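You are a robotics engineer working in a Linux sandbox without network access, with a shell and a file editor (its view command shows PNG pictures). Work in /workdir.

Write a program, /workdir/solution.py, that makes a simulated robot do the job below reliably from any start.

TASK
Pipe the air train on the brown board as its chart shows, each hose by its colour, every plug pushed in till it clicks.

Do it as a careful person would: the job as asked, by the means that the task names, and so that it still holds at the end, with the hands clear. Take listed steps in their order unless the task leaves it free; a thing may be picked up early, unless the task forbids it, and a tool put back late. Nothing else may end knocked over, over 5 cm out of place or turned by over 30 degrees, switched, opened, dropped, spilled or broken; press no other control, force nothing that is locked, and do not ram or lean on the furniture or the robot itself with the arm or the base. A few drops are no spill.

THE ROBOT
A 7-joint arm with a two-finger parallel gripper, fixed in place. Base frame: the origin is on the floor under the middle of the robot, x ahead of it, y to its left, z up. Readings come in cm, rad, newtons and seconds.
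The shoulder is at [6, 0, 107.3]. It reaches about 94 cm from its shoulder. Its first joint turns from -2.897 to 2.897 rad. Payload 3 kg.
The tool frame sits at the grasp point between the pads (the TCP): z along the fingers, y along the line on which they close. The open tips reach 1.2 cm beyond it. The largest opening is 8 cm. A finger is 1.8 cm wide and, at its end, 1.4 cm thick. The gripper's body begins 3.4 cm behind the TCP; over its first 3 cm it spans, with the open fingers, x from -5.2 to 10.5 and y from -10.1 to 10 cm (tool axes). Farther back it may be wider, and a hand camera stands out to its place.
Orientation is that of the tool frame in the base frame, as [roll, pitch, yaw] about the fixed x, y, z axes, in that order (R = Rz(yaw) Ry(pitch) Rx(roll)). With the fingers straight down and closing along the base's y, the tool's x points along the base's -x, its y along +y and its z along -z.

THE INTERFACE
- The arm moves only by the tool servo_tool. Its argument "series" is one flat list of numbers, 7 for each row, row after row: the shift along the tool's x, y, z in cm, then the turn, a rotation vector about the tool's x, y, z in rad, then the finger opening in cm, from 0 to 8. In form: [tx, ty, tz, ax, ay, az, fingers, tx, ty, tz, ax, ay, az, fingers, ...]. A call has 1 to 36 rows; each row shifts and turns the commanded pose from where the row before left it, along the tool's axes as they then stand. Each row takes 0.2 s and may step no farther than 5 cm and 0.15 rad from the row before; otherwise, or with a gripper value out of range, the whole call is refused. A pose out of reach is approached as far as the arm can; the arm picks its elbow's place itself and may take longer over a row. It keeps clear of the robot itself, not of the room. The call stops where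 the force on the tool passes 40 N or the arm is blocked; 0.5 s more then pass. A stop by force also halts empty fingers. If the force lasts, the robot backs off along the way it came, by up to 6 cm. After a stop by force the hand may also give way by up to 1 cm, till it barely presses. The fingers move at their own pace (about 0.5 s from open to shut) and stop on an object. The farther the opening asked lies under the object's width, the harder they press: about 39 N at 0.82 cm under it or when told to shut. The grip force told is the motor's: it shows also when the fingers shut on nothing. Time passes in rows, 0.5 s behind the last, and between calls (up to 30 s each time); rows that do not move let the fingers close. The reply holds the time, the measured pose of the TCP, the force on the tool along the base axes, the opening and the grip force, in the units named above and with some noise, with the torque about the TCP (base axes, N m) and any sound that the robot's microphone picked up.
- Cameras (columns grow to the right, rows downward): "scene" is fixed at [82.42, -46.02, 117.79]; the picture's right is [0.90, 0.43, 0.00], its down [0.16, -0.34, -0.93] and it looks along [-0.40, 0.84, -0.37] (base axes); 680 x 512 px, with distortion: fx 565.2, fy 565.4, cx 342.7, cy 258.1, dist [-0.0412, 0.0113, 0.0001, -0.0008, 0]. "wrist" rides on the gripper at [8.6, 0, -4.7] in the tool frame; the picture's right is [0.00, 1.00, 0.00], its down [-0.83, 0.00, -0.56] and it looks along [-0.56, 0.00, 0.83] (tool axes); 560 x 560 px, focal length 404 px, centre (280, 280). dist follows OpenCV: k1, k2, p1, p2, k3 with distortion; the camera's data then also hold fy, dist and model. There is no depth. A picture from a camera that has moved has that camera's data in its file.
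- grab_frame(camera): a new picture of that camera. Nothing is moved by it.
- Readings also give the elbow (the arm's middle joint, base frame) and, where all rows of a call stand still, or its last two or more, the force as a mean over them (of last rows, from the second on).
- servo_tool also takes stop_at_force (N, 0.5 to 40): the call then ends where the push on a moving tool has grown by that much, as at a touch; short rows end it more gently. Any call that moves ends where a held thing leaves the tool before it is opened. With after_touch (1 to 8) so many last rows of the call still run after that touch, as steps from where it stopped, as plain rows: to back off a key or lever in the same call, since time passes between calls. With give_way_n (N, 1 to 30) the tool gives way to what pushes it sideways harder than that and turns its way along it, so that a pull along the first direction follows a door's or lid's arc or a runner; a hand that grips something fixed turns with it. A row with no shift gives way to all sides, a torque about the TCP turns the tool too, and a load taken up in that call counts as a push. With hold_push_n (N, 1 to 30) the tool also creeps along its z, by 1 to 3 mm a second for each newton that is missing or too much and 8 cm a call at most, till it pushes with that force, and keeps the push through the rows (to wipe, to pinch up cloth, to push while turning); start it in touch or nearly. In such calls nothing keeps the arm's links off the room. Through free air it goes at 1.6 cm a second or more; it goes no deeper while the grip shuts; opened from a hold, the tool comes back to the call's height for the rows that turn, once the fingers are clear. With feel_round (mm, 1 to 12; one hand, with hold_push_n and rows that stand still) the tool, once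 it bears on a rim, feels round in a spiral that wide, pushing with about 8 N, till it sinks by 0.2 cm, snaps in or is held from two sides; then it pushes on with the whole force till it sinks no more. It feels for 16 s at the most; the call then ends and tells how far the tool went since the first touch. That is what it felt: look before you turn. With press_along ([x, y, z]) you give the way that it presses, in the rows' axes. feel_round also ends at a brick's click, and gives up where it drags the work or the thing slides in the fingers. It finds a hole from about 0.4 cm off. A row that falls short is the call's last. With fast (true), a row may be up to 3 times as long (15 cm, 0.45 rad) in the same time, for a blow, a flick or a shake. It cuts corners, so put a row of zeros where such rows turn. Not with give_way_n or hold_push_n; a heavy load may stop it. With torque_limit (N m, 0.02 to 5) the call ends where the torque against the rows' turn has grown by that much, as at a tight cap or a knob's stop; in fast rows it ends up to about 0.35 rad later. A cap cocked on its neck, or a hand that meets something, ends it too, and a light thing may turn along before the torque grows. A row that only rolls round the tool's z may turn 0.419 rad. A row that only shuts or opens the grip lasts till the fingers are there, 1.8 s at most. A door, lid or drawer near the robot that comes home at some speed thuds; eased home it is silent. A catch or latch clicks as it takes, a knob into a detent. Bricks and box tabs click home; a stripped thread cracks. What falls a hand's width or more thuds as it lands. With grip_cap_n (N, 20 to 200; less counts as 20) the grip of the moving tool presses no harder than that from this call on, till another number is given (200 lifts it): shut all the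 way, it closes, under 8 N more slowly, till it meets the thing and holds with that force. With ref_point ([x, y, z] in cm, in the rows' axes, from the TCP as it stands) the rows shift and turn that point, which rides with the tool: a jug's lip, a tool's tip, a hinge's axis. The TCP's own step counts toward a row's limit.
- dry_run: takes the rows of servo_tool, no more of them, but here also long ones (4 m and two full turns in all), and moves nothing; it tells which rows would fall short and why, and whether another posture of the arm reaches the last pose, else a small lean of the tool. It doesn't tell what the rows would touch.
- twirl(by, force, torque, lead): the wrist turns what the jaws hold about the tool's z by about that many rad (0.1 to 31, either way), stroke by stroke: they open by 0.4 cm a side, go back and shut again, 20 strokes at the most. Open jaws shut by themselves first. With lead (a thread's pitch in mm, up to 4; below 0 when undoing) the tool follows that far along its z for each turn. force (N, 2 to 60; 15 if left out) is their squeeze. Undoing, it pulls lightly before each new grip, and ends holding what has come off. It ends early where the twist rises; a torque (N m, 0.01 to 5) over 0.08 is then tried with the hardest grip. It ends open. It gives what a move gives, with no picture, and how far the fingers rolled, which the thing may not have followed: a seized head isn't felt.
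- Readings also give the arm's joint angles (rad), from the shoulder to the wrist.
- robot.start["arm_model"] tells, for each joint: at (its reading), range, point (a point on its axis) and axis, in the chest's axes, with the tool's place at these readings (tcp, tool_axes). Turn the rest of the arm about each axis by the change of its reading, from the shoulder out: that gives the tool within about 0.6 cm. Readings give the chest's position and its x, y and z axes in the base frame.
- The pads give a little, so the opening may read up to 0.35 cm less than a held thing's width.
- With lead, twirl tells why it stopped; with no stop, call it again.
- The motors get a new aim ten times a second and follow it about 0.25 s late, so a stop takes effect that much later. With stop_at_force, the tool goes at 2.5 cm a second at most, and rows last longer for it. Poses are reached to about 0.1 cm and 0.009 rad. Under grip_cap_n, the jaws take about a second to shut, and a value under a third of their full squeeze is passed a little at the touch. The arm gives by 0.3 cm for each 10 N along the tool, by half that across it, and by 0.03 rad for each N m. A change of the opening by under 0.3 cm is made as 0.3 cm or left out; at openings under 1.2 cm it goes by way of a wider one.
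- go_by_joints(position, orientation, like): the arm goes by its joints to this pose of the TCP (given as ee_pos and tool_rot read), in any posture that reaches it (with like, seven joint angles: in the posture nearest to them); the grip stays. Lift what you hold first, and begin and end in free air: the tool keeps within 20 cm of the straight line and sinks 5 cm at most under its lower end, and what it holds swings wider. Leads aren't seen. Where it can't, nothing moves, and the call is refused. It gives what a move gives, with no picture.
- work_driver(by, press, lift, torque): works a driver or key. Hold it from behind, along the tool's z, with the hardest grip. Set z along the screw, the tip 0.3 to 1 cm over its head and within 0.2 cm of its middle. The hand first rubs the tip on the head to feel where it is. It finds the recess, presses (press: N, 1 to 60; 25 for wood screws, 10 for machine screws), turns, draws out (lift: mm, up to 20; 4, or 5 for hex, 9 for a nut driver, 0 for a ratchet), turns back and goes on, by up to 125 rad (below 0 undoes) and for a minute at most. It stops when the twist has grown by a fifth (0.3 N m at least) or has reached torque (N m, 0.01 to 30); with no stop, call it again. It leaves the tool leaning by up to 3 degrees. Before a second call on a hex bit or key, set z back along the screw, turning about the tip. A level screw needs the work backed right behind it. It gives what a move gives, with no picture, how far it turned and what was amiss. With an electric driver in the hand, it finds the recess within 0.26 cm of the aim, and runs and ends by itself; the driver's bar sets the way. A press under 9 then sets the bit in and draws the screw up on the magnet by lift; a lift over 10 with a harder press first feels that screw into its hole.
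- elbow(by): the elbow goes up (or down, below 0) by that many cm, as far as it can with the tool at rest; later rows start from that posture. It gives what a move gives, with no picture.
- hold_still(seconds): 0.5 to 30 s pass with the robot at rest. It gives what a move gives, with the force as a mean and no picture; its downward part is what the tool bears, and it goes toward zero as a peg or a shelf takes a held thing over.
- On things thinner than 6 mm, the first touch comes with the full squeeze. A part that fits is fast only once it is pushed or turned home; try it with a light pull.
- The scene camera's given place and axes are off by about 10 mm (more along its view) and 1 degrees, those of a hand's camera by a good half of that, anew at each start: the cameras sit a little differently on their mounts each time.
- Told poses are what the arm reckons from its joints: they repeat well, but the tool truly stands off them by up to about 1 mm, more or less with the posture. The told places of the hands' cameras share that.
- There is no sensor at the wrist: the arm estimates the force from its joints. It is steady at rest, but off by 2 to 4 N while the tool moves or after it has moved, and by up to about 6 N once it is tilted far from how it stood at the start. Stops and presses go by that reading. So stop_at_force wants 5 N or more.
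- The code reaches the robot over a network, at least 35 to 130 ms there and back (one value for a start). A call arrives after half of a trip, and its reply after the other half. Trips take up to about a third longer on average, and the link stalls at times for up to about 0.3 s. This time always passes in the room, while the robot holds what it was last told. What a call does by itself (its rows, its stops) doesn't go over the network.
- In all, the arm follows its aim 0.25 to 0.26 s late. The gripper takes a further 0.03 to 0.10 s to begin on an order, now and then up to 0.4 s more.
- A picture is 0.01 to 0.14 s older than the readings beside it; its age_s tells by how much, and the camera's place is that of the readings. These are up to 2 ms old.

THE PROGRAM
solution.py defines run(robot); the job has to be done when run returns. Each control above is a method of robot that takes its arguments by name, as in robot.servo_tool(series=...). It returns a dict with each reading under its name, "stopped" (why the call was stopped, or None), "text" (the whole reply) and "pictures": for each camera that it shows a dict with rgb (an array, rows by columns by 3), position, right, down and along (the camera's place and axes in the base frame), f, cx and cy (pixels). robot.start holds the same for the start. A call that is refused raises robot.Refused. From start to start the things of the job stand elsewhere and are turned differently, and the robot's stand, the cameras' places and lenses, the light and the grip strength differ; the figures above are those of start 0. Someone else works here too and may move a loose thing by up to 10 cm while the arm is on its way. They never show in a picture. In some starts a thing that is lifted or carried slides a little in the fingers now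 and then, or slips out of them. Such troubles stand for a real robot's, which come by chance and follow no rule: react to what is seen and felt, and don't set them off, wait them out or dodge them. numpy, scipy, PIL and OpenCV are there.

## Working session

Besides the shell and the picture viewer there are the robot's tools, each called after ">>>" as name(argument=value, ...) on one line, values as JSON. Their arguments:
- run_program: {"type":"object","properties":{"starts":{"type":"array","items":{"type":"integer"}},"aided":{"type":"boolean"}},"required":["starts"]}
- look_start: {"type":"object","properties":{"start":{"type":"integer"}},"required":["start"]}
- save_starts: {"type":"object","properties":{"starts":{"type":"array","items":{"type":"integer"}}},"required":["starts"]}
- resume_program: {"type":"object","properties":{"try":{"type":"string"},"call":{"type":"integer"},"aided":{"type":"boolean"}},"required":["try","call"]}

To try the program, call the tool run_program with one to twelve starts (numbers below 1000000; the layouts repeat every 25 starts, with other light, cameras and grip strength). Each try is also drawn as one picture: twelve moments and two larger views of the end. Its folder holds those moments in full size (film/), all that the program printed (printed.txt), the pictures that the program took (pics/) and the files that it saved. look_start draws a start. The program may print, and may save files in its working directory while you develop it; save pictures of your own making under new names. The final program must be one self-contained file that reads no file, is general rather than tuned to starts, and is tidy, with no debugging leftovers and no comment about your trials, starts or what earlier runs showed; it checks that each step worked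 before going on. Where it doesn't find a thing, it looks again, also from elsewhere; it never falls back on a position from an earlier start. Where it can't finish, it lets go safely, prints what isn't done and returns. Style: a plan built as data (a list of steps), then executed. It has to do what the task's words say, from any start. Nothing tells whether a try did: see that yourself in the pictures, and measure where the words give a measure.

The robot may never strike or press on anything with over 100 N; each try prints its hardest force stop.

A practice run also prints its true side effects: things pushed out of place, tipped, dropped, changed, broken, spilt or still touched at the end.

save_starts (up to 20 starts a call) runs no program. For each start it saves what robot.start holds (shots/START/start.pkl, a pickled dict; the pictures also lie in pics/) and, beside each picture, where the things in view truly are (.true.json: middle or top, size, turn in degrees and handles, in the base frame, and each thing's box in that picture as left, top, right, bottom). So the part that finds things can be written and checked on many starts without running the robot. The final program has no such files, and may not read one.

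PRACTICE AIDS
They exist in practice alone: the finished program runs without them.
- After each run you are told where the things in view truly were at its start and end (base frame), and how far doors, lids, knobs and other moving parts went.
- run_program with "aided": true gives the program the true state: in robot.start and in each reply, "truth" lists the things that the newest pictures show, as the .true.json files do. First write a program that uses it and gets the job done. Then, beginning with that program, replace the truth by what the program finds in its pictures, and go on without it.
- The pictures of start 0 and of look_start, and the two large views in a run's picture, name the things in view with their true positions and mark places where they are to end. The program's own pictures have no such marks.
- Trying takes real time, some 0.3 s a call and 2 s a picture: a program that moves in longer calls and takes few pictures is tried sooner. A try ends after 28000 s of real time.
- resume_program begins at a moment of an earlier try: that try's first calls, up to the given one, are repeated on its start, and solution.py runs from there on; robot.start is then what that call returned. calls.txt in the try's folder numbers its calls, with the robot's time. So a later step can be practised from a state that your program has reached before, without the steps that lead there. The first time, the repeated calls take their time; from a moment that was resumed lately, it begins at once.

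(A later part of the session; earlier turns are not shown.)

```bash
cd /workdir && cat dev/src/f_arm.py dev/src/g_grasp.py dev/src/h_job.py
```

```text
# ---------------------------------------------------------------- moving

SAME = Pose(np.zeros(3), np.eye(3))
# The forearm as balls: how far back from the wrist, how far out along the wrist's axis, and the radius.
FOREARM = np.array([(0, 0, 5.5), (0, 7.5, 5.7), (9, 9, 3.7), (16, 7, 3.7), (22, 0, 6.5), (30, 0, 6.5)])


def placed(points, p, R):
    """Points given in the tool's axes, for one pose or for many."""
    return np.asarray(p)[..., None, :] + points @ np.swapaxes(R, -1, -2)


def rest_of(keys, here):
    """Of the key poses between the first and the last, those that still lie ahead."""
    apart = [np.linalg.norm(np.linspace(a.p, b.p, 9) - here.p, axis=1).min() for a, b in zip(keys, keys[1:])]
    return keys[1 + np.argmin(apart):-1]


class Arm:
    """The robot, with all poses in one working frame: first its base's, then the board's."""

    def __init__(self, robot):
        self.robot, self.reading = robot, robot.start
        self.mount, self.camera_offsets = SAME, []
        self.opening = 8.0
        self.arches, self.sounds = {}, ""
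        self.work_in(SAME)

    def work_in(self, origin):
        self.origin, self.kinematics = origin, Kinematics(self.robot.start, origin)
        self.solids = np.array([(-150, 150, -150, 150, 0, TABLE + 12)]) if origin is SAME else SOLIDS

    @property
    def pose(self):
        told = Pose(np.array(self.reading["ee_pos"]), Rot.from_euler("xyz", self.reading["tool_rot"]).as_matrix())
        return compose(inverse(self.origin), told)

    @property
    def joints(self):
        return np.array(self.reading["joint angles"])

    @property
    def width(self):
        return self.reading["opening"]

    def order(self, control, **arguments):
        """Calls one of the robot's controls, and keeps its readings and what was heard."""
        self.reading = getattr(self.robot, control)(**arguments)
        self.sounds += "".join(line for line in self.reading["text"].splitlines() if line.startswith("heard"))

    def servo(self, rows, **options):
        """Runs rows of shifts and turns; true if nothing stopped them."""
        for first in range(0, len(rows), 36):
            series = [float(x) for row in rows[first:first + 36] for x in (*row, self.opening)]
            self.order("servo_tool", series=series, **options)
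            if self.reading["stopped"]:
                return False
        return True

    def line(self, poses, step=2.0, **options):
        """Moves the tool straight from pose to pose; true if nothing stopped it."""
        rows, at = [], self.pose
        for goal in poses:
            for pose in between(at, goal, step, 0.1):
                shift = compose(inverse(at), pose)
                rows.append([*shift.p, *Rot.from_matrix(shift.R).as_rotvec()])
                at = pose
        return self.servo(rows, **options)

    def grip(self, opening):
        if opening != self.opening:
            self.opening = opening
            self.servo([np.zeros(6)])

    def view(self):
        self.order("hold_still", seconds=0.6)
        picture = self.robot.grab_frame(camera="wrist")["pictures"]["wrist"]
        told = compose(inverse(self.origin), told_pose(picture))
        self.camera_offsets.append(compose(inverse(told), self.pose))
        offset = Pose(np.median([x.p for x in self.camera_offsets], 0),
                      Rot.from_matrix([x.R for x in self.camera_offsets]).mean().as_matrix())
        return View(picture, compose(told, self.mount), compose(told, offset), self.width)

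    def arch_boxes(self, but=None, height=99):
        """Boxes round the hoses that stand up from the board, up to that height."""
        return [np.c_[np.r_[line.min(0)[:2] - 1.5, 0], np.minimum(line.max(0) + 1.5, [99, 99, height])].ravel()
                for colour, line in self.arches.items() if colour != but]

    def link_room(self, Q, boxes):
        """For each posture, how far wrist and elbow keep from the workplace, and the forearm from these boxes too."""
        p, R, P, A = self.kinematics.forward(Q)
        wrist = p[:, None] - np.array([[13.5], [22]]) * R[:, None, :, 2]
        forearm = P[:, 5:6] - FOREARM[:, :1] * A[:, 4:5] + FOREARM[:, 1:2] * A[:, 5:6]
        return np.c_[gap(wrist, self.solids) - 5.5, gap(P[:, 3], self.solids) - 8.5,
                     gap(forearm, np.vstack([self.solids, *boxes])) - FOREARM[:, 2]].min(1)

    def path_room(self, Q, load, boxes):
        """For each posture, how far the whole arm and its load keep from the workplace and these boxes."""
        p, R, _, _ = self.kinematics.forward(Q)
        hand = placed(np.vstack([PALM[::3], finger_points(self.width)[::3], shell(WRIST_BOX, 6.0), *load]), p, R)
        return np.minimum(gap(hand, np.vstack([self.solids, *boxes])).min(1), self.link_room(Q, boxes))

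    def is_free(self, q):
        """Whether a posture keeps clear of the joints' stops, the workplace and the plugs that stand in it."""
        return self.kinematics.margin(q) > 0.12 and self.link_room(q, self.arch_boxes(height=16)) > 0.5

    def postures(self, pose):
        return list(filter(self.is_free, self.kinematics.postures(pose))) if self.kinematics.may_reach(pose) else []

    def entries(self, before, pose):
        """Free postures at the first pose from which the tool can go straight on to the second."""
        found = [self.kinematics.follow([before], q, q, True)[0][0] for q in self.postures(pose)]
        return [q for q in found if self.is_free(q) and np.linalg.norm(self.kinematics.forward(q)[0] - before.p) < 0.1]

    def paths(self, first, keys, lasts, steady=True):
        """Joint paths through the key poses with their costs, the cheapest first."""
        poses = [pose for a, b in zip(keys, keys[1:]) for pose in between(a, b, 4.0, 0.2)]
        found = []
        for last in lasts:
            count = max(1, int(np.abs(last - first).max() / 0.25 / len(poses)))
            fine = [x for a, b in zip([keys[0]] + poses, poses) for x in between(a, b, 4.0 / count, 0.2 / count)]
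            found.append(self.kinematics.follow(fine, first, last, steady))
        return sorted(found, key=lambda path: path[1])

    def detours(self, goal):
        """Ways to the goal: straight, then ever farther round by the front and over the top."""
        start = self.pose
        yield []
        if self.solids is SOLIDS:
            for front, height in [(-13, 14), (-17, 22), (99, 24), (-22, 34), (99, 44)]:
                yield [Pose(np.array([x.p[0], min(x.p[1], front), max(x.p[2], height)]), x.R) for x in (start, goal)]

    def travel(self, goal, ways=None, postures=None, load=(), hose=None, tries=4):
        """Goes to the goal by the joints, on the first way that is clear of all but the hose that it holds.

        A held hose is kept steady if it can be. Where no way is clear, the arm may brush the standing hoses.
        """
        start, lasts = self.pose, (postures or self.postures(goal))[:8]
        for height, steady, way in product([99, 15], [True, False] if hose else [False], ways or self.detours(goal)):
            for Q, cost in self.paths(self.joints, [start, *way, goal], lasts, steady):
                Q = np.vstack([self.joints, Q])
                if cost > 400 or np.abs(np.diff(Q, axis=0)).max() > 1.2:
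                    continue
                room = self.path_room(Q, load, self.arch_boxes(hose, height))
                along = np.r_[0, np.cumsum(np.linalg.norm(np.diff(self.kinematics.forward(Q)[0], axis=0), axis=1))]
                needed = np.minimum(room[0] + 0.1 * along, room[-1] + 0.1 * (along[-1] - along)) - 0.3
                if (room >= np.minimum(needed, 1.2)).all() and tries:
                    if not self._follow(Q, goal, np.clip(room - 0.8, 0.4, 2.0 if hose else 4.0)):
                        ways = ways and [rest_of([start, *keys, goal], self.pose) for keys in ways]
                        self.travel(goal, ways, postures, load, hose, tries - 1)
                    return
        raise NoWay("the arm finds no clear way to its next pose")

    def _follow(self, Q, goal, leeway):
        """Runs a joint path in a few straight pieces that stray no more than leeway; false if the arm left it."""
        p, R, _, _ = self.kinematics.forward(Q)
        poses = [*map(Pose, p[:-1], R[:-1]), goal]
        corners = np.array([[0, -10, -4], [0, 10, -4], [10, 0, -5], [0, 0, 2.0]])
        planned, i = placed(corners, p, R), 0
        while i < len(Q) - 1:
            j = i + 1
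            while j + 1 < len(Q) and np.abs(Q[j + 1] - Q[i]).max() < 1.3:
                straight = placed(corners, *self.kinematics.forward(np.linspace(Q[i], Q[j + 1], j + 2 - i))[:2])
                if (np.linalg.norm(straight - planned[i:j + 2], axis=2).max(1) > leeway[i:j + 2]).any():
                    break
                j += 1
            while j > i and not self._go(poses[j], Q[j]):
                j = (i + j) // 2
            if j == i:
                j += 1
                self.line([poses[j]], step=1.5, stop_at_force=15)
            if self.reading["stopped"]:
                raise Trouble(f"a move ended early ({self.reading['stopped']})")
            if np.abs(self.joints - Q[j]).max() > 0.6 or np.linalg.norm(self.pose.p - poses[j].p) > 1:
                return False
            i = j
        return True

    def _go(self, pose, posture):
        """One move by the joints; false if the robot refuses it."""
        p, R = compose(self.origin, pose)
        with suppress(self.robot.Refused):
            self.order("go_by_joints", position=p.tolist(), orientation=Rot.from_matrix(R).as_euler("xyz").tolist(),
                       like=posture.tolist())
            return True
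        return False


# ---------------------------------------------------------------- grasps

# A plug is gripped slantwise, so that the same grip serves on the table and over a socket.
GRIP_BACK, GRIP_DEPTH, SLANT = 3.35, 0.85, np.radians(45)
HELD = Plug(np.array([GRIP_BACK - GRIP_DEPTH, 0, GRIP_BACK + GRIP_DEPTH]) / np.sqrt(2), unit([1, 0, 1]))
SLOTS = [(left[1] + right[0]) / 2 for left, right in zip(HEADS, HEADS[1:])]


class Grasp(namedtuple("Grasp", "pose way opening")):
    """Where the hand shuts, along which way it comes, and how far it is open till then."""

    @property
    def approach(self):
        """From the side, the hand comes in on a slight downward slope."""
        return unit(self.way + 0.6 * self.pose.R[:, 2] * (self.way[2] > -0.5))

    @property
    def before(self):
        return Pose(self.pose.p - 6 * self.approach, self.pose.R)

    def room(self, solids):
        """How far the hand keeps from the solids while it comes in; the fingertips may skim them."""
        p = self.pose.p - np.multiply.outer([0, 3, 6], self.approach)
        fingers, palm = placed(finger_points(self.opening), p[:2], self.pose.R), placed(PALM, p, self.pose.R)
        if fingers[..., 2].min() < 0.03:
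            return -1.0
        return min(gap(fingers + 0.6 * UP * (fingers[..., 2:] < 1), solids).min() + 0.2, gap(palm, solids).min())

    def clutter(self, balls):
        """How deep, in all, the fingers would dig into these balls or pinch them; the palm counts less."""
        local = (balls[:, :3] - self.pose.p + np.multiply.outer([0, 1, 2, 4], self.approach)[:, None]) @ self.pose.R
        jaws = [(-0.9, 0.9, -self.opening / 2, self.opening / 2, -3.4, 1.2), *finger_boxes(self.opening)]
        return sum(weight * np.maximum(balls[:, 3] + 0.1 - gap(local, boxes).min(0), 0).sum()
                   for boxes, weight in [(jaws, 1.0), (PALM_BOXES, 0.1)])

    def hose_room(self, line):
        """How far the gripper's body keeps from the hose along that line."""
        fine = np.linspace(line[:-1], line[1:], 4)
        return gap((fine - self.pose.p) @ self.pose.R, PALM_BOXES).min() - HOSE_RADIUS

    def resembles(self, other):
        shift = compose(inverse(self.pose), other.pose)
        return np.linalg.norm(shift.p) < 1.0 and Rot.from_matrix(shift.R).magnitude() < 0.2


def grasp_at(point, axis, way, slant, depth, opening, camera=1):
    """The hand comes along way, leans by slant toward axis, and closes across both."""
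    way = unit(way - axis * (way @ axis))
    R = frame(np.sin(slant) * axis + np.cos(slant) * way, camera * (np.cos(slant) * axis - np.sin(slant) * way))
    pose = Pose(point - depth * way, R)
    lowest = placed(finger_points(opening), *pose)[:, 2].min()
    return Grasp(Pose(pose.p + UP * np.clip(0.06 - lowest, 0, 0.3), R), way, opening)


def plug_grasp(plug, way, slant=SLANT, opening=3.4):
    return grasp_at(plug.at(GRIP_BACK), plug.axis, way, slant, GRIP_DEPTH, opening)


def skewed(plug, way, degrees):
    """The plug as jaws that are turned about way will straighten it."""
    axis = turn(way * np.radians(degrees)) @ plug.axis
    return Plug(plug.at(GRIP_BACK) + GRIP_BACK * axis, axis)


def apart_from(balls, middle, axis):
    """The balls that aren't on the stretch of hose or plug through middle."""
    along = (balls[:, :3] - middle) @ axis
    aside = np.linalg.norm(balls[:, :3] - middle - np.outer(along, axis), axis=1)
    return balls[aside > 0.7 + 0.15 * np.abs(along)]


def ways_onto(axis):
    """Directions from which a hand might come onto something with this axis, each with a cost."""
    usual = -UP if abs(axis[2]) < 0.75 else heading(0)
    usual = unit(usual - axis * (usual @ axis))
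    return [(turn(axis * np.radians(roll)) @ usual, abs(roll) / 20)
            for roll in (0, 6, -6, 12, -12, 20, -20, 30, -30, 40, -40, 55, -55, 70, -70, 90, -90)]


def upright(held, yaw, tip):
    """The tool pose that holds the plug tip down at that place, the hand facing along the heading."""
    R = frame(-UP, -heading(yaw)) @ frame(held.axis, np.array([1.0, 0, -1])).T
    return Pose(tip - R @ held.tip, R)


def hanging_place(socket, yaw, hang):
    """Where the other plug's middle comes to hang, if the hand seats one with that heading."""
    return SOCKETS[socket] + UP + turn(0.85 * yaw * UP) @ hang


def hanging_cost(socket, other, yaw, hang):
    """How awkward it is to leave the hose's other end hanging there: best free and high before the units."""
    s, d, z = hanging_place(socket, yaw, hang)
    here, onward = SOCKETS[socket][0], np.sign(SOCKETS[other][0] - SOCKETS[socket][0])
    cost = 0.4 * max(0.0, (here - s) * onward) + 0.8 * np.clip(5.6 - z, -0.5, 2.5)
    cost += 2.2 * max(0.0, 3.2 - np.hypot(*hang[:2])) ** 2
    if s < HEADS[-1][1] + 1:
        left, right = sorted([s, here + 0.8 * (s - here)])
        slot = any(left - 1 < x < right + 1 for x in SLOTS) or s < HEADS[0][0]
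        return cost + max(0.0, d + 5.0) * (2.5 if slot else 1.2)
    return cost + 0.6 * max(0.0, d + 3.0)


def lies_flat(ends):
    """Whether the hose lies on the table, as far as it isn't held up by an end that is fast."""
    line = ends[0].line[:20]
    on_table = all(end.line[:, 2].min() > -1 for end in ends)
    return bool(on_table and line[:, 2].max() < 3.2 and gap(line, BOARD).min() > 0.1)


def sliding(pivot, angle, shift):
    """The level motion that turns by angle about pivot, then shifts."""
    spin = turn(UP * angle)
    return Pose(pivot + shift - spin @ pivot, spin)


# ---------------------------------------------------------------- what is known of the job, and looking

# What the chart shows. The black hose's other end is fixed to the pump.
CHART = {"red": ("FLOW OUT", "FOAM IN"), "yellow": ("FOAM OUT", "TRAP IN"), "green": ("TRAP OUT", "METER IN"),
         "blue": ("DRYER OUT", "FLOW IN"), "black": ("DRYER IN",)}

# Views as (turned left, sloping down) in degrees, the best first.
FROM_ABOVE = [(0, 68), (-35, 58), (35, 58), (20, 80), (-20, 80), (60, 60), (-60, 60), (0, 50), (-25, 42), (25, 42)]
FROM_FRONT = [(0, 25), (-28, 25), (28, 25), (-14, 40), (14, 40), (0, 50), (-40, 40), (40, 40)]
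STATIONS = [np.array([s, d, 0.0]) for s, d in [(-22, -9), (5, -11), (30, -11), (55, -4)]]


def seat(socket):
    return Plug(SOCKETS[socket] - PIN_END * UP, -UP)


def balls_of(ends):
    return np.vstack([np.zeros((0, 4))] + [end.balls for end in ends])


class Watcher:
    """Finds the board and the hoses, and keeps track of which plugs are in."""

    def __init__(self, robot):
        self.arm = Arm(robot)
        self.seated = set()
        self.ends = {colour: [] for colour in CHART}
        self.hanging = dict.fromkeys(CHART)
        self.under = set()

    def free_sockets(self, colour):
        return [socket for socket in CHART[colour] if socket not in self.seated]

    def anchor(self, colour):
        """Where one end of the hose is fast, or None."""
        fast = [SOCKETS[socket] for socket in CHART[colour] if socket in self.seated]
        return PUMP_OUTLET if colour == "black" else fast[0] if fast else None

    def obstacles(self):
        """The workplace with the plugs that stand in it."""
        standing = [(s - r, s + r, -r, r, z, z + height) for s, _, z in map(SOCKETS.get, self.seated)
                    for r, height in [(0.8, 2.4), (0.45, 3.4), (0.2, 4.4)]]
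        return np.vstack([SOLIDS, *standing])

    def look_from(self, pose):
        """A view from that pose, or None where the hand has no room or the arm can't get there."""
        arm = self.arm
        if gap(placed(np.vstack([PALM, finger_points(8)]), *pose), np.vstack([arm.solids, *arm.arch_boxes()])).min() < 1.5:
            return None
        try:
            arm.travel(pose)
        except NoWay:
            return None
        return arm.view()

    def look_round(self, target, angles, distance, count=3):
        self.arm.grip(8.0)
        views = []
        for yaw, slope in np.radians(angles):
            direction = np.cos(slope) * heading(yaw) - np.sin(slope) * UP
            poses = (look_pose(target, direction, distance * farther, -heading(yaw)) for farther in (1, 1.25))
            views += islice(filter(None, map(self.look_from, poses)), 1)
            if len(views) == count:
                break
        return views

    def find_board(self):
        """Finds the row of sockets, and from it the board's frame."""
        arm = self.arm
        arm.work_in(SAME)
        scene, shoulder = told_pose(arm.robot.start["pictures"]["scene"]), arm.kinematics.shoulder
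        aim = scene.p + scene.R[:, 2] * (TABLE + 6 - scene.p[2]) / scene.R[2, 2]
        bearing = np.arctan2(*(aim - shoulder)[1::-1])
        for reach, swing in product((57, 45, 68), (0, -0.4, 0.4, -0.8, 0.8, -1.3, 1.3, -1.8, 1.8)):
            out = heading(bearing + swing - np.pi / 2)
            view = self.look_from(look_pose(np.r_[shoulder[:2], TABLE + 10] + reach * out, 0.35 * out - UP, 38, -out))
            if board := view and guess_board(view, shoulder):
                return arm.work_in(board)
        raise Trouble("the board's sockets are not to be seen")

    def measure_board(self):
        """Refines the board's frame, and finds how the hand camera sits on its mount."""
        arm, views = self.arm, []
        arm.mount = SAME
        for s, yaw, slope, distance in [(18, 0, 75, 36), (6, -50, 62, 26), (12, 60, 75, 31), (30, 50, 62, 26),
                                        (24, -60, 75, 31), (28, 0, 42, 24), (18, 0, 50, 32), (7, 0, 42, 24)]:
            views += self.look_round(np.array([s, 0, 10.0]), [(yaw, slope)], distance)
        arm.mount, correction = calibrate(views)
        arm.work_in(compose(arm.origin, correction))

    def sight(self, colour, views, box):
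        """Notes the hose's loose ends, if the views show any of it in the box."""
        ends = find_ends(views, colour, box, self.obstacles(), len(self.free_sockets(colour)))
        anchor = self.anchor(colour)
        if ends and not ends[0].plug and anchor is not None:
            first, last = np.linalg.norm(ends[0].line[[0, -1], :2] - anchor[:2], axis=1)
            ends = [End(None, ends[0].line[::1 if first > last else -1])]
        self.ends[colour] = ends or self.ends[colour]
        return ends

    def find_hoses(self):
        """Notes where each hose lies, and which lies under which."""
        views = [view for station in STATIONS for view in self.look_round(station, FROM_ABOVE, 38, 2)]
        found = [colour for colour in CHART if self.sight(colour, views, (*TABLE_TOP[:3], 22, 0.3, 2.4))]
        hidden = {(a, b): hidden_by(views, b, self.ends[a]) for a, b in permutations(found, 2) if b != "black"}
        self.under = {(a, b) for a, b in hidden if hidden[a, b] > hidden.get((b, a), 9) + 0.3}

    def order(self):
        """The colours as listed, but a hose that lies on another before that one."""
        left, order = list(CHART), []
        while left:
            order.append(min(left, key=lambda colour: any((colour, other) in self.under for other in left)))
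            left.remove(order[-1])
        return order

    def locate(self, colour):
        """Looks for the hose's loose ends, first where they were, then everywhere. Returns the views."""
        if self.hanging[colour] is not None:
            s, _, z = self.hanging[colour]
            views = self.look_round(np.array([s, -3.5, max(z, 3) + 2]), FROM_FRONT, 23)
            self.confirm(colour, views)
            if any(end.plug for end in self.sight(colour, views, (s - 9, s + 9, -13, 3, 0.3, 15))):
                return views
        anchor = self.anchor(colour)
        targets = [self.middle(colour)] if self.ends[colour] else [] if anchor is None else [anchor]
        targets += sorted(STATIONS, key=lambda station: np.linalg.norm(station - (targets + STATIONS)[0]))
        for target in targets:
            for _ in range(3):
                views = self.look_round(target, FROM_ABOVE, 33)
                box = (target[0] - 24, target[0] + 24, TABLE_TOP[2] - 2, target[1] + 22, 0.3, 16)
                ends = self.sight(colour, views, box)
                if not ends or np.linalg.norm(self.middle(colour) - target) < (9 if ends[0].plug else 3):
                    break
                target = self.middle(colour)
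            if ends:
                for other in CHART:
                    if other != colour and (np.linalg.norm(balls_of(self.ends[other])[:, :3] - target, axis=1) < 16).any():
                        self.sight(other, views, (*box[:5], 2.7))
                return views
        raise Trouble(f"the {colour} hose is not to be seen")

    def middle(self, colour):
        """The middle of the loose part of a hose, as last seen."""
        points = np.vstack([End(end.plug, end.line[:16 if end.plug else None]).balls[:, :3] for end in self.ends[colour]])
        return np.clip((points.min(0) + points.max(0)) / 2, (TABLE_TOP[0], TABLE_TOP[2], 0), (TABLE_TOP[1], 15, 10))

    def stands(self, colour, socket, views):
        """Whether the views show a plug of that colour fully home in the socket; None if they don't show the place."""
        views = [view for view in views if view.sight(seat(socket).at(np.array([1.8, 4.5])))[2].all()]
        if len(views) < 2:
            return None
        plug, _ = fit_plug(views, colour, seat(socket))
        off = plug.at(2.4) - seat(socket).at(2.4)
        return likeness(views, colour, *plug)[0] > 0.45 and np.hypot(*off[:2]) < 0.6 and off[2] < 0.45

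    def confirm(self, colour, views):
        """Checks that the hose's plugs which have clicked still stand in their sockets."""
        for socket in self.seated & set(CHART[colour]):
            if self.stands(colour, socket, views) not in (None, True):
                self.note_out(colour, socket)
                raise Trouble(f"the {colour} plug doesn't stand in {socket}")

    def note_in(self, colour, socket, hanging):
        """Notes a seated plug, and where the hose's other one hangs if that is still loose."""
        other = self.anchor(colour) if hanging is None else hanging
        self.seated.add(socket)
        self.ends[colour], self.hanging[colour] = [], hanging
        self.arm.arches[colour] = arch(SOCKETS[socket] + 3.4 * UP, other + 3 * UP)

    def note_out(self, colour, socket):
        self.seated.discard(socket)
        self.ends[colour], self.hanging[colour] = [End(None, SOCKETS[socket][None])], None
        if self.anchor(colour) is None:
            self.arm.arches.pop(colour, None)
```

```bash
cd /workdir && cat dev/src/i_choose.py dev/src/j_work.py; cat dev/wrap.py
```

```text
# ---------------------------------------------------------------- choosing how to take and where to put

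# A place to take a hose by: which end is wanted, how far along the hose from that end's plug, and whether at the bend.
Handle = namedtuple("Handle", "point axis radius wanted arc by_bend")
# A plug to take: how the jaws are skewed on it, the grasp, where it goes, and how its other end will hang (or None).
Pick = namedtuple("Pick", "plug skew grasp socket yaw hang")
SLIDE_HEIGHT = 4.0
# Where a held plug's tip waits, from its socket.
WAITING = np.array([0.0, -8.5, 2.5])


class Planner(Watcher):
    def __init__(self, robot):
        super().__init__(robot)
        self.missed, self.awkward = [], []

    def placements(self, colour, held, hang):
        """Sockets and headings for the held plug that leave the hand room, each with a cost, the best first."""
        free, obstacles, hand, options = self.free_sockets(colour), self.obstacles(), np.vstack([PALM, finger_points(2.0)]), []
        hoses = np.vstack([PUMP_OUTLET + [[-1, 0, 3], [-3, 0, 4]],
                           *(line for other, line in self.arm.arches.items() if other != colour)])
        for socket, yaw in product(free, np.radians(np.arange(-80, 81, 10))):
            pose = upright(held, yaw, seat(socket).tip)
            brushed = gap((hoses - pose.p) @ pose.R, [*PALM_BOXES, WRIST_BOX]) < HOSE_RADIUS
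            cost = abs(yaw) + 0.06 * brushed.sum() + 40 * max(0.0, 0.25 - gap(placed(hand, *pose), obstacles).min())
            if hang is not None:
                cost += hanging_cost(socket, free[1 - free.index(socket)], yaw, hang)
                cost += 4 * sum(np.linalg.norm((hanging_place(socket, yaw, hang) - x)[:2]) < 2.5 for x in self.awkward)
            options.append((cost, socket, yaw))
        return sorted(options)

    def placement(self, colour, held, hang):
        """The best of them that the arm reaches with ease: its cost, socket and heading."""
        best = (99.0, None, 0.0)
        for cost, socket, yaw in self.placements(colour, held, hang):
            if cost >= best[0]:
                break
            ease = min(max(map(self.arm.kinematics.margin, self.arm.postures(upright(held, yaw, tip))), default=-99)
                       for tip in (seat(socket).tip, SOCKETS[socket] + WAITING))
            best = min(best, (cost + 10 * max(0.0, 0.4 - ease), socket, yaw))
        return best

    def onward_costs(self, colour):
        """For each loose end, how much worse it is to seat it first than the other one."""
        ends = self.ends[colour]
        if self.anchor(colour) is not None or not ends[0].plug:
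            return np.zeros(len(ends))
        hangs = [end.hang for end in ends] + [np.array([-np.sign(ends[0].hang[0]) * HANG_ASIDE, 0, -HANG_LOWER])]
        costs = np.array([self.placement(colour, HELD, hang)[0] for hang in hangs[:2]])
        return (costs - costs.min())[:len(ends)]

    def choose_pick(self, colour, leeway):
        """The best slanted grasp on a loose plug, or None."""
        obstacles, balls, options = self.obstacles(), balls_of(sum(self.ends.values(), [])), []
        for end, onward in zip(self.ends[colour], self.onward_costs(colour)):
            if not end.plug or onward > leeway:
                continue
            around = apart_from(balls, end.plug.at(2.4), end.plug.axis)
            for (way, cost), skew, slant, opening in product(
                    ways_onto(end.plug.axis), (0, 8, -8, 16, -16, 24, -24), (45, 49, 40, 54, 35, 59), (3.4, 2.4)):
                cost += onward + abs(skew) / 8 + abs(slant - 45) / 6 + 0.6 * (opening < 3)
                if opening > 2.1 + 0.035 * abs(skew):
                    options.append((cost, end, around, way, skew, np.radians(slant), opening))
        best = None
        for cost, end, around, way, skew, slant, opening in sorted(options, key=lambda option: option[0]):
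            if best and cost > best[0]:
                break
            plug = skewed(end.plug, way, skew)
            grasp = plug_grasp(plug, way, slant, opening)
            # A plug that hangs swings away as soon as the gripper's body touches its hose.
            pushes = max(0.0, 0.35 * (plug.axis[2] < -0.5) - grasp.hose_room(end.line[:12]))
            missed = sum(map(grasp.resembles, self.missed))
            if pushes > 0.45 or missed > 1 or not self.arm.kinematics.may_reach(grasp.pose):
                continue
            if (room := grasp.room(obstacles)) < 0.2 or (clutter := grasp.clutter(around)) > 0.5:
                continue
            cost += 4 * clutter + 8 * pushes + 2 * missed + (3 + 6 * bool(self.missed)) * max(0.0, 0.8 - room)
            if (not best or cost < best[0]) and self.arm.entries(grasp.before, grasp.pose):
                best = cost, end, skew, grasp, plug.moved(inverse(grasp.pose))
        if not best:
            return None
        _, end, skew, grasp, held = best
        hang = end.hang if self.anchor(colour) is None else None
        return Pick(end.plug, skew, grasp, *self.placement(colour, held, hang)[1:], hang)

    def suits(self, plug):
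        """Whether a plug that lay about so could be grasped slantwise, with some leeway."""
        level = Plug(np.r_[plug.tip[:2], 0.72], unit(plug.axis * [1, 1, 0]))
        grasps = [plug_grasp(skewed(level, UP, skew), -UP) for skew in (0, -20, 20)]
        return (all(self.arm.kinematics.may_reach(grasp.before, 3.5) for grasp in grasps)
                and grasps[0].room(SOLIDS[:-1]) > 1.2 and all(self.arm.postures(grasp.pose) for grasp in grasps))

    def resting_places(self, colour, aside):
        """Where before the board a plug could be laid, with the hose's other one that far aside; the best first."""
        others = balls_of(sum((ends for other, ends in self.ends.items() if other != colour), []))[:, :3]
        places = []
        for s, sign in product(range(-5, 50, 5), (1, -1)):
            plug, partner = (Plug(np.array([s, -13 + sign * share * aside, 1.1]), np.array([sign, 0, 0.0]))
                             for share in (-0.35, 0.35))
            crowding = (np.abs(others - plug.at(10))[:, :2] < [15, 9]).all(1).sum()
            if colour != "black" or (s < 10 and sign > 0):
                places.append((crowding + abs(s - 25) + 50 * (not self.suits(plug)) + 25 * (not self.suits(partner)), plug))
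        return [plug for _, plug in sorted(places, key=lambda place: place[0])]

    def handles(self, colour):
        """Places to take the hose by, each with a cost."""
        ends, loose, flat, out = self.ends[colour], self.anchor(colour) is None, lies_flat(self.ends[colour]), []
        for wanted, onward in zip(ends, self.onward_costs(colour)):
            for end in ends:
                if end.plug:
                    arc = -2 if end is wanted else HOSE_LENGTH + 2
                    out.append((onward + 3 * (not flat) + 5 * (arc > 0),
                                Handle(end.plug.at(2.7), end.plug.axis, 0.72, wanted, arc, False)))
            first = 0 if wanted.plug or not loose else max(0, HOSE_LENGTH - len(wanted.line)) // 2
            for k in range(2, min(len(wanted.line) - 2, HOSE_LENGTH if loose else 13)):
                point, axis, arc = wanted.line[k], unit(wanted.line[k - 1] - wanted.line[k + 1]), first + k
                if point[2] < 1.0:
                    point, axis = np.r_[point[:2], HOSE_RADIUS], unit(axis * [1, 1, 0])
                near_plug, near_middle = 1.5 + arc / 4 + 3 * (loose and not flat), 3 + abs(arc - HOSE_LENGTH / 2) / 2
                out.append((onward + min(near_plug, near_middle, 7),
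                            Handle(point, axis, HOSE_RADIUS, wanted, arc, loose and abs(arc - HOSE_LENGTH / 2) < 10)))
        return [(cost, handle) for cost, handle in out if handle.point[2] > 0]

    def handle_grasps(self, colour, tried):
        """Grasps on the hose or a plug by which it can be moved, the best first."""
        obstacles, balls, queue = self.obstacles(), balls_of(sum(self.ends.values(), [])), []
        for (cost, handle), skew, slant, camera in product(
                self.handles(colour), (0, 20, -20), np.radians([0, 25, -25, 48, -48]), (1, -1)):
            cost += abs(slant) * 2 + abs(skew) / 12 + 2 * sum(np.linalg.norm(handle.point - x) < 2.5 for x in tried)
            way = ways_onto(handle.axis)[0][0]
            depth = 1.2 * np.cos(slant) + 0.9 * abs(np.sin(slant)) - min(0.8, handle.point[2] - 0.06)
            axis, opening = turn(way * np.radians(skew)) @ handle.axis, 2 * handle.radius + 1.3 + 0.03 * abs(skew)
            queue.append((cost, len(queue), False, handle, (axis, way, slant, depth, opening, camera)))
        heapq.heapify(queue)
        while queue:
            cost, rank, checked, handle, grasp = heapq.heappop(queue)
            if checked:
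                if self.arm.entries(grasp.before, grasp.pose):
                    yield handle, grasp
                continue
            grasp = grasp_at(handle.point, *grasp)
            if self.arm.kinematics.may_reach(grasp.before) and grasp.room(obstacles) > 0.4:
                cost += 5 * grasp.clutter(apart_from(balls, handle.point, handle.axis))
                heapq.heappush(queue, (cost, rank, True, handle, grasp))

    def swings(self, colour, points, heavy, pivot, outward):
        """Turns about pivot and shifts that leave the points clear, and the heavy ones inland; the best first.

        What lies at the pivot can be drawn outward, but hardly be pushed, or slip sideways.
        """
        rest = balls_of(sum((ends for other, ends in self.ends.items() if other != colour), []))
        rest = cKDTree(np.vstack([rest[:, :2], [999, 999]]))
        anchor, options = self.anchor(colour), []
        for angle in np.radians(np.arange(-96, 97, 6)):
            spin = turn(UP * angle)
            shifts = lattice((-1, 24, -1, 1, 0, 0), 1.0) @ frame(UP, spin @ outward).T
            moved = (pivot + shifts[:, None] + (points - pivot) @ spin.T) * [1, 1, 0]
            s, d = moved[..., 0], moved[..., 1]
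            inland = np.min([s - TABLE_TOP[0], TABLE_TOP[1] - s, d - TABLE_TOP[2]], 0)
            fine = (gap(moved, [BOARD, CHART_STAND]).min(1) > 1.0) & (inland > np.where(heavy, 3.0, -8)).all(1)
            if anchor is not None:
                fine &= np.linalg.norm(moved[:, 0] - anchor, axis=1) < HOSE_LENGTH - 5
            crowding = np.maximum(0, 3.5 - rest.query(moved[..., :2], distance_upper_bound=4)[0]) * (1 + 3 * heavy)
            costs = np.linalg.norm(moved - points * [1, 1, 0], axis=2).mean(1) + 8 * crowding.mean(1)
            costs += (np.maximum(0, np.where(heavy, 6, 1) - inland) * np.where(heavy, 1.6, 0.6)).max(1)
            options += [(cost, angle, shift) for cost, shift in zip(costs[fine], shifts[fine]) if cost < 32]
        return [option[1:] for option in sorted(options, key=lambda option: option[0])]

    def slides(self, colour, handle, grasp):
        """For a hose that lies flat: key poses that slide it to where it suits.

        Held by a plug or by its bend, the hose swings round the other of the two, and draws that after it.
        """
        ends, wanted = self.ends[colour], handle.wanted
        plug = wanted.plug or Plug(wanted.line[0], unit(wanted.line[0] - wanted.line[2]))
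        plugs = [end.plug.at(back) for end in ends if end.plug for back in (1.0, 3.0)]
        points = np.vstack([*plugs, wanted.line[:HOSE_LENGTH if self.anchor(colour) is None else 8:3]])
        pivot = plug.at(2.4) if handle.by_bend else wanted.line[:HOSE_LENGTH // 2 + 1][-1]
        beside = [plug.at(2.4) - end.plug.at(2.4) for end in ends if end.plug and end is not wanted]
        heavy = np.arange(len(points)) < len(plugs)
        for angle, shift in self.swings(colour, points, heavy, pivot, handle.point - pivot):
            motions = [sliding(pivot, angle * share, shift * share) for share in np.linspace(0, 1, 5)]
            step = plug.moved(motions[-1]).at(2.4) - plug.at(2.4)
            parted = all(np.linalg.norm(x) > 3.6 or (step @ unit(x) > 3 and handle.arc < 9) for x in beside)
            clear = min(gap(placed(points * [1, 1, 0], *motion), BOARD).min() for motion in motions[2:]) > -0.1
            if np.linalg.norm(step) + 12 * abs(angle) > 4 and parted and clear and self.suits(plug.moved(motions[-1])):
                poses = [compose(motion, grasp.pose) for motion in motions]
                yield [raised(pose, SLIDE_HEIGHT) for pose in poses] + poses[-1:]

    def lifts(self, colour, handle, grasp):
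        """Key poses that lift the hose clear of everything, and lay it down along the board."""
        plug, height = handle.wanted.plug, 14 if colour == "black" else 30
        aside = handle.wanted.hang[0] * np.sign(HOSE_LENGTH / 2 - handle.arc) if plug else HANG_ASIDE
        hold = compose(inverse(Pose(handle.point, frame(grasp.way, handle.axis))), grasp.pose)
        first = raised(grasp.pose, SLIDE_HEIGHT)
        for place, side in product(self.resting_places(colour, np.copysign(HANG_ASIDE, aside)), (1, -1)):
            if handle.by_bend:
                goal = compose(Pose(place.at(19), frame(-UP, side * heading(0))), hold)
                over = Pose(goal.p + 14 * place.axis + (height - 5) * UP, goal.R)
            else:
                goal = compose(Pose(place.at(4.8 + min(handle.arc, HOSE_LENGTH - handle.arc)), frame(-UP, place.axis)), hold)
                over = raised(goal, height)
            drawn = 8 * (side < 0) * unit((self.arm.kinematics.shoulder - first.p) * [1, 1, 0])
            yield [first, Pose(np.r_[(first.p + drawn)[:2], over.p[2] + 3], first.R), over, raised(goal, 3), goal]

    def choose_move(self, colour, tried):
        """A handle, a grasp on it, and the key poses that take the hose to a better place."""
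        grasps = list(islice(self.handle_grasps(colour, tried), 10))
        for ways, (handle, grasp) in product([self.slides, self.lifts][1 - lies_flat(self.ends[colour]):], grasps):
            for way in islice(ways(colour, handle, grasp), 16):
                if all(Grasp(pose, -UP, grasp.opening).room(SOLIDS) > 0.3 and self.arm.postures(pose) for pose in way[::-1]):
                    return handle, grasp, way
        raise Trouble(f"the hand can't bring the {colour} hose to a better place")


# ---------------------------------------------------------------- handling

# Tilts of a plug that sticks in its socket, in degrees: about the jaws' line and across it.
ROCKING = [(3, 0), (-3, 0), (0, 2.5), (0, -2.5), (6, 0), (-6, 0), (9, 0), (-9, 0)]


class Job(Planner):
    """Takes the plugs and seats them. Its way_back holds the poses by which a held hose can be put down."""

    def __init__(self, robot):
        super().__init__(robot)
        self.picks, self.way_back = {}, ()

    def reach_for(self, grasp, onward):
        """Brings the open hand before a grasp, in the posture from which it best goes on through those poses."""
        arm = self.arm
        lasts = arm.postures(onward[-1])[:4]
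< truncated lines 235-308 >
...se Trouble(f"the {colour} plug doesn't sit right in the fingers")
        deeper = (held.tip - expected.tip) @ ray
        if abs(deeper) < 0.7:
            held = Plug(held.tip - deeper * ray, unit([expected.axis[0], held.axis[1] / 2, expected.axis[2]]))
        return held

    def unplug(self, colour):
        """Takes the hose's one seated plug out again and lays the hose on the table, to begin anew."""
        arm, pick = self.arm, next(self.picks[socket] for socket in CHART[colour] if socket in self.seated)
        if pick.hang is not None:
            self.awkward.append(hanging_place(pick.socket, pick.yaw, pick.hang))
        grasp = plug_grasp(seat(pick.socket), heading(pick.yaw), SLANT, 2.2)
        down = plug_grasp(self.resting_places(colour, 0 if pick.hang is None else pick.hang[0])[0], -UP).pose
        lifted = [raised(grasp.pose, height) for height in (0.5, 1, 1.5, 12)]
        way = (Pose(lifted[-1].p - [0, 13, 0], grasp.pose.R), raised(down, 14), raised(down, 3))
        self.reach_for(grasp, [lifted[-1], *way])
        self.close_on(grasp, 1.2, 1.7)
        self.note_out(colour, pick.socket)
        arm.line(lifted, step=1.0)
        self.way_back = (*way, down)
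        self.put_back()
        self.ends[colour] = [End(None, down.p[None])]

    def prepare(self, colour):
        """Finds a plug of the hose to take, and moves the hose if need be. Returns the pick and the views."""
        tried = []
        while True:
            views = self.locate(colour)
            if pick := self.choose_pick(colour, 4.6 + 2.5 * len(tried)):
                return pick, views
            if len(tried) == 4:
                raise Trouble(f"no plug of the {colour} hose can be grasped")
            if self.seated & set(CHART[colour]):
                self.unplug(colour)
            else:
                self.move_hose(colour, tried)

    def take(self, colour, pick, views):
        """Takes the plug and holds it upright before its socket. Returns how it is held."""
        arm, grasp = self.arm, pick.grasp
        if not pick.socket:
            raise Trouble(f"the arm can't reach a socket of the {colour} hose")
        plug = skewed(pick.plug, grasp.way, pick.skew)
        held = plug.moved(inverse(grasp.pose))
        goal = upright(held, pick.yaw, SOCKETS[pick.socket] + WAITING)
        self.reach_for(grasp, next(self.carry_ways(grasp, plug, goal)) + [goal])
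        view = arm.view()
        if likeness([view], colour, *pick.plug) < 0.55:
            raise Trouble(f"the {colour} plug is no longer where it was")
        plug = skewed(fit_plug(views + [view], colour, pick.plug)[0], grasp.way, pick.skew)
        grasp = plug_grasp(plug, grasp.way, np.arcsin(held.axis[2]), grasp.opening)
        self.close_on(grasp, 1.2, 1.7)
        held = self.in_hand(colour, arm.view(), plug.moved(inverse(arm.pose)))
        ways = list(self.carry_ways(grasp, plug, goal))
        self.way_back = (*ways[0][-2::-1], raised(grasp.pose, 0.3))
        arm.line(ways[0][:1], step=1.0)
        arm.travel(goal, [way[1:] for way in ways], load=[held.tip], hose=colour)
        return self.in_hand(colour, arm.view(), held)

    def push_home(self, colour, held, socket, yaw):
        """Brings the pin over the hole, finds it, and pushes till the plug clicks."""
        arm, face = self.arm, SOCKETS[socket]

        def depth():
            return face[2] - held.moved(arm.pose).tip[2]

        def press(rows, force, **options):
            arm.servo(rows, hold_push_n=force, press_along=(-UP @ arm.pose.R).tolist(), **options)
            if arm.width < 1.1:
                raise Trouble(f"the {colour} plug left the fingers")
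            return "snap" in arm.sounds

        if not arm.line([upright(held, yaw, face + shift) for shift in ([0, -4, 1.5], [0, 0, 1.2])], step=1.0):
            raise Trouble(f"the way to {socket} was blocked ({arm.reading['stopped']})")
        held = self.in_hand(colour, arm.view(), held)
        for _ in range(2):
            arm.line([upright(held, yaw, face + 0.3 * UP)], step=0.5)
        arm.line([upright(held, yaw, face - 0.7 * UP)], step=0.12, stop_at_force=8)
        clicked, arm.sounds = False, ""
        for wide in (4, 9):
            if depth() < 0.25:
                clicked = press([np.zeros(6)] * 4, 12, feel_round=wide)
                arm.line([upright(held, yaw, held.moved(arm.pose).tip)])
        if depth() < 0.25:
            raise Trouble(f"the pin doesn't find the hole of {socket}")
        clicked, tilt = clicked or press([np.zeros(6)] * 6, 24), np.zeros(3)
        for pitch, roll in ROCKING:
            if clicked:
                break
            rock = np.radians(pitch * np.array([0, 1, 0]) + roll * np.cross(held.axis, [0, 1, 0])) - tilt
            count, tilt = int(np.ceil(np.linalg.norm(rock) / 0.012)), tilt + rock
            clicked = press([np.r_[0, 0, 0, rock / count]] * count + [np.zeros(6)] * 2, 28, ref_point=held.at(0.6).tolist())
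        if not clicked:
            raise Trouble(f"the {colour} plug doesn't click in {socket}")

    def plug_in(self, colour):
        """Takes one plug of the hose and seats it."""
        pick, views = self.prepare(colour)
        self.push_home(colour, self.take(colour, pick, views), pick.socket, pick.yaw)
        self.note_in(colour, pick.socket, None if pick.hang is None else hanging_place(pick.socket, pick.yaw, pick.hang))
        self.picks[pick.socket] = pick
        self.let_go(2.1, heading(pick.yaw) - 0.4 * UP)
        print(f"{colour} plug clicked into {pick.socket}")

    def pipe(self, colour):
        for _ in range(4):
            if self.free_sockets(colour):
                self.plug_in(colour)
        if self.free_sockets(colour):
            raise Trouble("its second plug stays out of the hand's reach")

    def inspect(self, colour):
        """Looks at the hose's plugs, and seats any that has come out."""
        self.pipe(colour)
        middle = np.mean([SOCKETS[socket] for socket in CHART[colour]], axis=0)
        self.confirm(colour, self.look_round(middle + 2 * UP, FROM_FRONT, 30))

    def put_back(self):
        """Puts down what the hand holds, if anything, and clears the hand."""
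        arm = self.arm
        if self.way_back and arm.width > 0.25:
            with suppress(Trouble):
                if 9 < arm.pose.p[2] < 19 and gap(arm.pose.p * [1, 1, 0], BOARD) < 0.1:
                    arm.line([Pose(arm.pose.p + shift, arm.pose.R) for shift in ([0, 0, 2.5], [0, -9, 3])], step=0.7)
                arm.travel(self.way_back[-2], [self.way_back[:-2]], hose="any")
            arrived = np.linalg.norm(arm.pose.p - self.way_back[-2].p) < 2
            down = self.way_back[-1] if arrived else Pose(np.r_[arm.pose.p[:2], 3], arm.pose.R)
            arm.line([down], step=0.7, stop_at_force=10)
        if arm.opening < 8:
            self.let_go(min(8.0, max(arm.opening, arm.width + 1.2)), arm.pose.R[:, 2])

    def park(self):
        self.arm.grip(8.0)
        self.arm.travel(Pose(np.array([18, -22, 34.0]), frame(-UP, -heading(0))))


# ---------------------------------------------------------------- the plan

Step = namedtuple("Step", "name action arguments tries")


def execute(job, plan):
    """Runs the steps in order, each till it works or its tries are used up. Returns those that never worked."""
    failed = []
    for step in plan:
        for _ in range(step.tries):
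            try:
                step.action(job, *step.arguments)
                break
            except Exception as trouble:
                print(f"{step.name}: {trouble}")
                job.put_back()
        else:
            failed.append(step)
    return failed


def run(robot):
    job = Job(robot)
    survey = [Step("find the board", Job.find_board, (), 2),
              Step("measure the board", Job.measure_board, (), 2),
              Step("find the hoses", Job.find_hoses, (), 2)]
    if not any(execute(job, [step]) for step in survey):
        order = job.order()
        execute(job, [*(Step(f"pipe the {colour} hose", Job.pipe, (colour,), 5) for colour in order),
                      *(Step(f"check the {colour} hose", Job.inspect, (colour,), 3) for colour in order),
                      Step("draw the hand clear", Job.park, (), 2)])
    missing = [f"{colour} in {socket}" for colour in CHART for socket in job.free_sockets(colour)]
    print("not done: " + ", ".join(missing) if missing else "all nine plugs are in")


# ======== development wrapper (not part of the final program)
import pickle as _pk, time as _tm, traceback as _tb, builtins as _bi
np.set_printoptions(precision=2, suppress=True, linewidth=200)
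_LOG = {'views': [], 'events': [], 'joints': []}
_OUT = open('dbg.txt', 'w')
_S = {}
def dbg(*a):
    _bi.print('[%4.0f #%d v%d]' % (_S['arm'].reading['clock'] if 'arm' in _S else 0, _S.get('n', 0), len(_LOG['views'])), *a, file=_OUT); _OUT.flush()
def print(*a):
    import sys
    if sys.exc_info()[0] and not issubclass(sys.exc_info()[0], Trouble): dbg(_tb.format_exc()[-900:]); _S.setdefault('said', []).append('BUG')
    dbg('>>', *a); _S.setdefault('said', []).append(' '.join(map(str, a)))
class _Spy:
    def __init__(s, r): s._r = r; s.start = r.start; s.Refused = r.Refused
    def __getattr__(s, name):
        f = getattr(s._r, name)
        def g(**kw):
            q0 = _S.get('q')
            try: rep = f(**kw)
            except s.Refused as e:
                _LOG['joints'].append((q0, kw, None)); dbg('   refused', np.array(q0 or 0), np.array(kw.get('like', 0))); raise
            _S['n'] = _S.get('n', 0) + 1; _S['q'] = rep.get('joint angles', q0)
            if name == 'go_by_joints':
                _LOG['joints'].append((q0, kw, _S['q']))
                if np.abs(np.array(_S['q']) - kw['like']).max() > 0.3: dbg('   other posture', np.array(kw['like']), np.array(_S['q']))
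            if rep.get('truth'): _S['truth'] = rep['truth']
            h = [l for l in rep['text'].split('\n') if l.startswith('heard')]
            st = rep.get('stopped') or ''
            if (h and h != ['heard: snap']) or (st and 'sank and bears' not in st and not ('as much as was asked' in st and _S.get('ins'))): dbg('   !', name, h, st[:110], rep.get('force'), 'w', rep.get('opening'))
            return rep
        return g
def _wrap(cls, name, after, before=None):
    f = getattr(cls, name)
    def g(self, *a, **k):
        if before: before(self, a)
        t = _tm.process_time(); r = f(self, *a, **k); after(self, r, a, _tm.process_time() - t); return r
    setattr(cls, name, g)
def _tr(colour):
    o = _S['arm'].origin
    return [(o.R.T @ (np.array(t['centre']) - o.p)).round(1).tolist() for t in _S.get('truth', []) if t['name'] == colour + ' hose plug']
def _state(job): return dict(seated=set(job.seated), ends={c: [(e.plug and tuple(e.plug), e.line) for e in es] for c, es in job.ends.items()}, hanging=dict(job.hanging), arches=dict(job.arm.arches), under=set(job.under), awkward=list(job.awkward), picks={c: (p.socket, p.yaw, p.hang) for c, p in job.picks.items()}, origin=tuple(job.arm.origin), mount=tuple(job.arm.mount), offsets=[tuple(x) for x in job.arm.camera_offsets[-5:]], n=_S.get('n'), v=len(_LOG['views']), q=job.arm.joints, opening=job.arm.opening, reading={k: job.arm.reading[k] for k in ('ee_pos', 'tool_rot', 'joint angles', 'opening')})
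def _v(s, v, a, t):
    _S['arm'] = s; v.index = len(_LOG['views']); _LOG['views'].append(dict(camera=tuple(v.camera), tool=tuple(v.tool), opening=v.opening, origin=tuple(s.origin), truth=_S.get('truth'), f=v.focal))
_wrap(Arm, 'view', _v)
_wrap(Job, 'measure_board', lambda s, r, a, t: dbg('board', s.arm.origin.p, 'shoulder', s.arm.kinematics.shoulder, 'mount', s.arm.mount.p))
def _e(e): return (e.plug and (e.plug.at(2.4).round(1).tolist(), e.plug.axis.round(2).tolist()), len(e.line), e.plug and abs(e.plug.axis[2]) < 0.5 and e.hang[::2].round(1).tolist())
def _sg(s, r, a, t): _LOG['events'].append(('sight', a[0], [v.index for v in a[1]], a[2], _state(s)))
_wrap(Job, 'sight', _sg)
def _lo(s, r, a, t):
    _LOG['events'].append(('located', a[0], [v.index for v in r], _state(s)))
    es = s.ends[a[0]]; tr = _tr(a[0])
    err = [round(float(min([np.linalg.norm(e.plug.at(2.4) - x) for x in tr], default=-1)), 1) for e in es if e.plug]
    dbg('located', a[0], [v.index for v in r], *map(_e, es), 'err', err, *(['truth', tr] if len(err) < len(s.free_sockets(a[0])) or max(err) > 0.35 else []))
_wrap(Job, 'locate', _lo, lambda s, a: _LOG['events'].append(('locate', a[0], _state(s))))
_wrap(Job, 'find_hoses', lambda s, r, a, t: dbg('survey', {c: [(bool(e.plug), len(e.line)) for e in es] for c, es in s.ends.items()}, s.under))
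def _pk_(s, r, a, t):
    if r: dbg(' pick', r.plug.at(2.4), 'way', r.grasp.way, 'skew', r.skew, 'slant %.0f' % np.degrees(np.arcsin(skewed(r.plug, r.grasp.way, r.skew).axis @ r.grasp.pose.R[:, 2])), r.grasp.opening, 'room %.1f' % r.grasp.room(s.obstacles()), 'hose %.2f' % min(r.grasp.hose_room(e.line[:12]) for e in s.ends[a[0]]), r.socket, '%.0f' % np.degrees(r.yaw), r.hang if r.hang is not None else '', '%.0fs' % t)
_wrap(Job, 'choose_pick', _pk_)
_wrap(Job, 'unplug', lambda s, r, a, t: dbg(' laid down', s.arm.pose.p), lambda s, a: dbg(' UNPLUG'))
_wrap(Job, 'choose_move', lambda s, r, a, t: dbg(' MOVE arc', r[0].arc, r[0].point, 'z', r[1].pose.R[:, 2], 'by', r[2][-1].p - r[1].pose.p, 'turn %.0f' % np.degrees(Rot.from_matrix(r[2][-1].R @ r[1].pose.R.T).as_rotvec()[2]), 'top %.0f' % max(x.p[2] for x in r[2]), '%.0fs' % t))
def _ih(s, r, a, t):
    _LOG['events'].append(('held', a[0], a[1].index, tuple(a[2]), tuple(r)))
    d = r.tip - a[2].tip
    if np.linalg.norm(d) > 0.2: dbg('   held', r.tip, 'change', d, 'th %.1f' % np.degrees(np.arctan2(r.axis[2], r.axis[0])), 'w', s.arm.width)
_wrap(Job, 'in_hand', _ih)
def _tk(s, r, a, t): _S['ins'] = (r, a[1].socket, a[1].yaw); _S['tips'] = []
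_wrap(Job, 'take', _tk)
def _sv(s, r, a, t):
    if _S.get('ins') and s.opening == 0:
        held = Plug(*[e for e in _LOG['events'] if e[0] == 'held'][-1][4]); p = held.moved(s.pose); x = p.tip - SOCKETS[_S['ins'][1]]
        if x[2] < 0.15: _S['tips'].append(x)
    elif s.opening and _S.get('ins'):
        r = _S['ins']; T = _S['tips']; _S['ins'] = None
        dbg('  into', r[1], 'depths', np.array([-x[2] for x in T]), 'off', T and np.array([T[-1] @ heading(r[2] - np.pi / 2), T[-1] @ heading(r[2])]))
_wrap(Arm, 'servo', _sv)
def _st(s, r, a, t):
    if r is not True and r is not np.True_ and (r is not None or len(s.seated) == 9): dbg('   stands?', a[0], a[1], r, [v.index for v in a[2]])
_wrap(Job, 'stands', _st)
_run = run
def run(robot):
    _LOG['start'] = {k: v for k, v in robot.start.items() if k not in ('pictures', 'truth')}
    try: _run(_Spy(robot))
    except Exception: dbg(_tb.format_exc()); _S.setdefault('said', []).append('CRASH ' + _tb.format_exc()[-300:])
    _pk.dump(_LOG, open('log.pkl', 'wb'))
    _bi.print(' | '.join(x for x in _S.get('said', []) if 'clicked into' not in x)[-300:])
```

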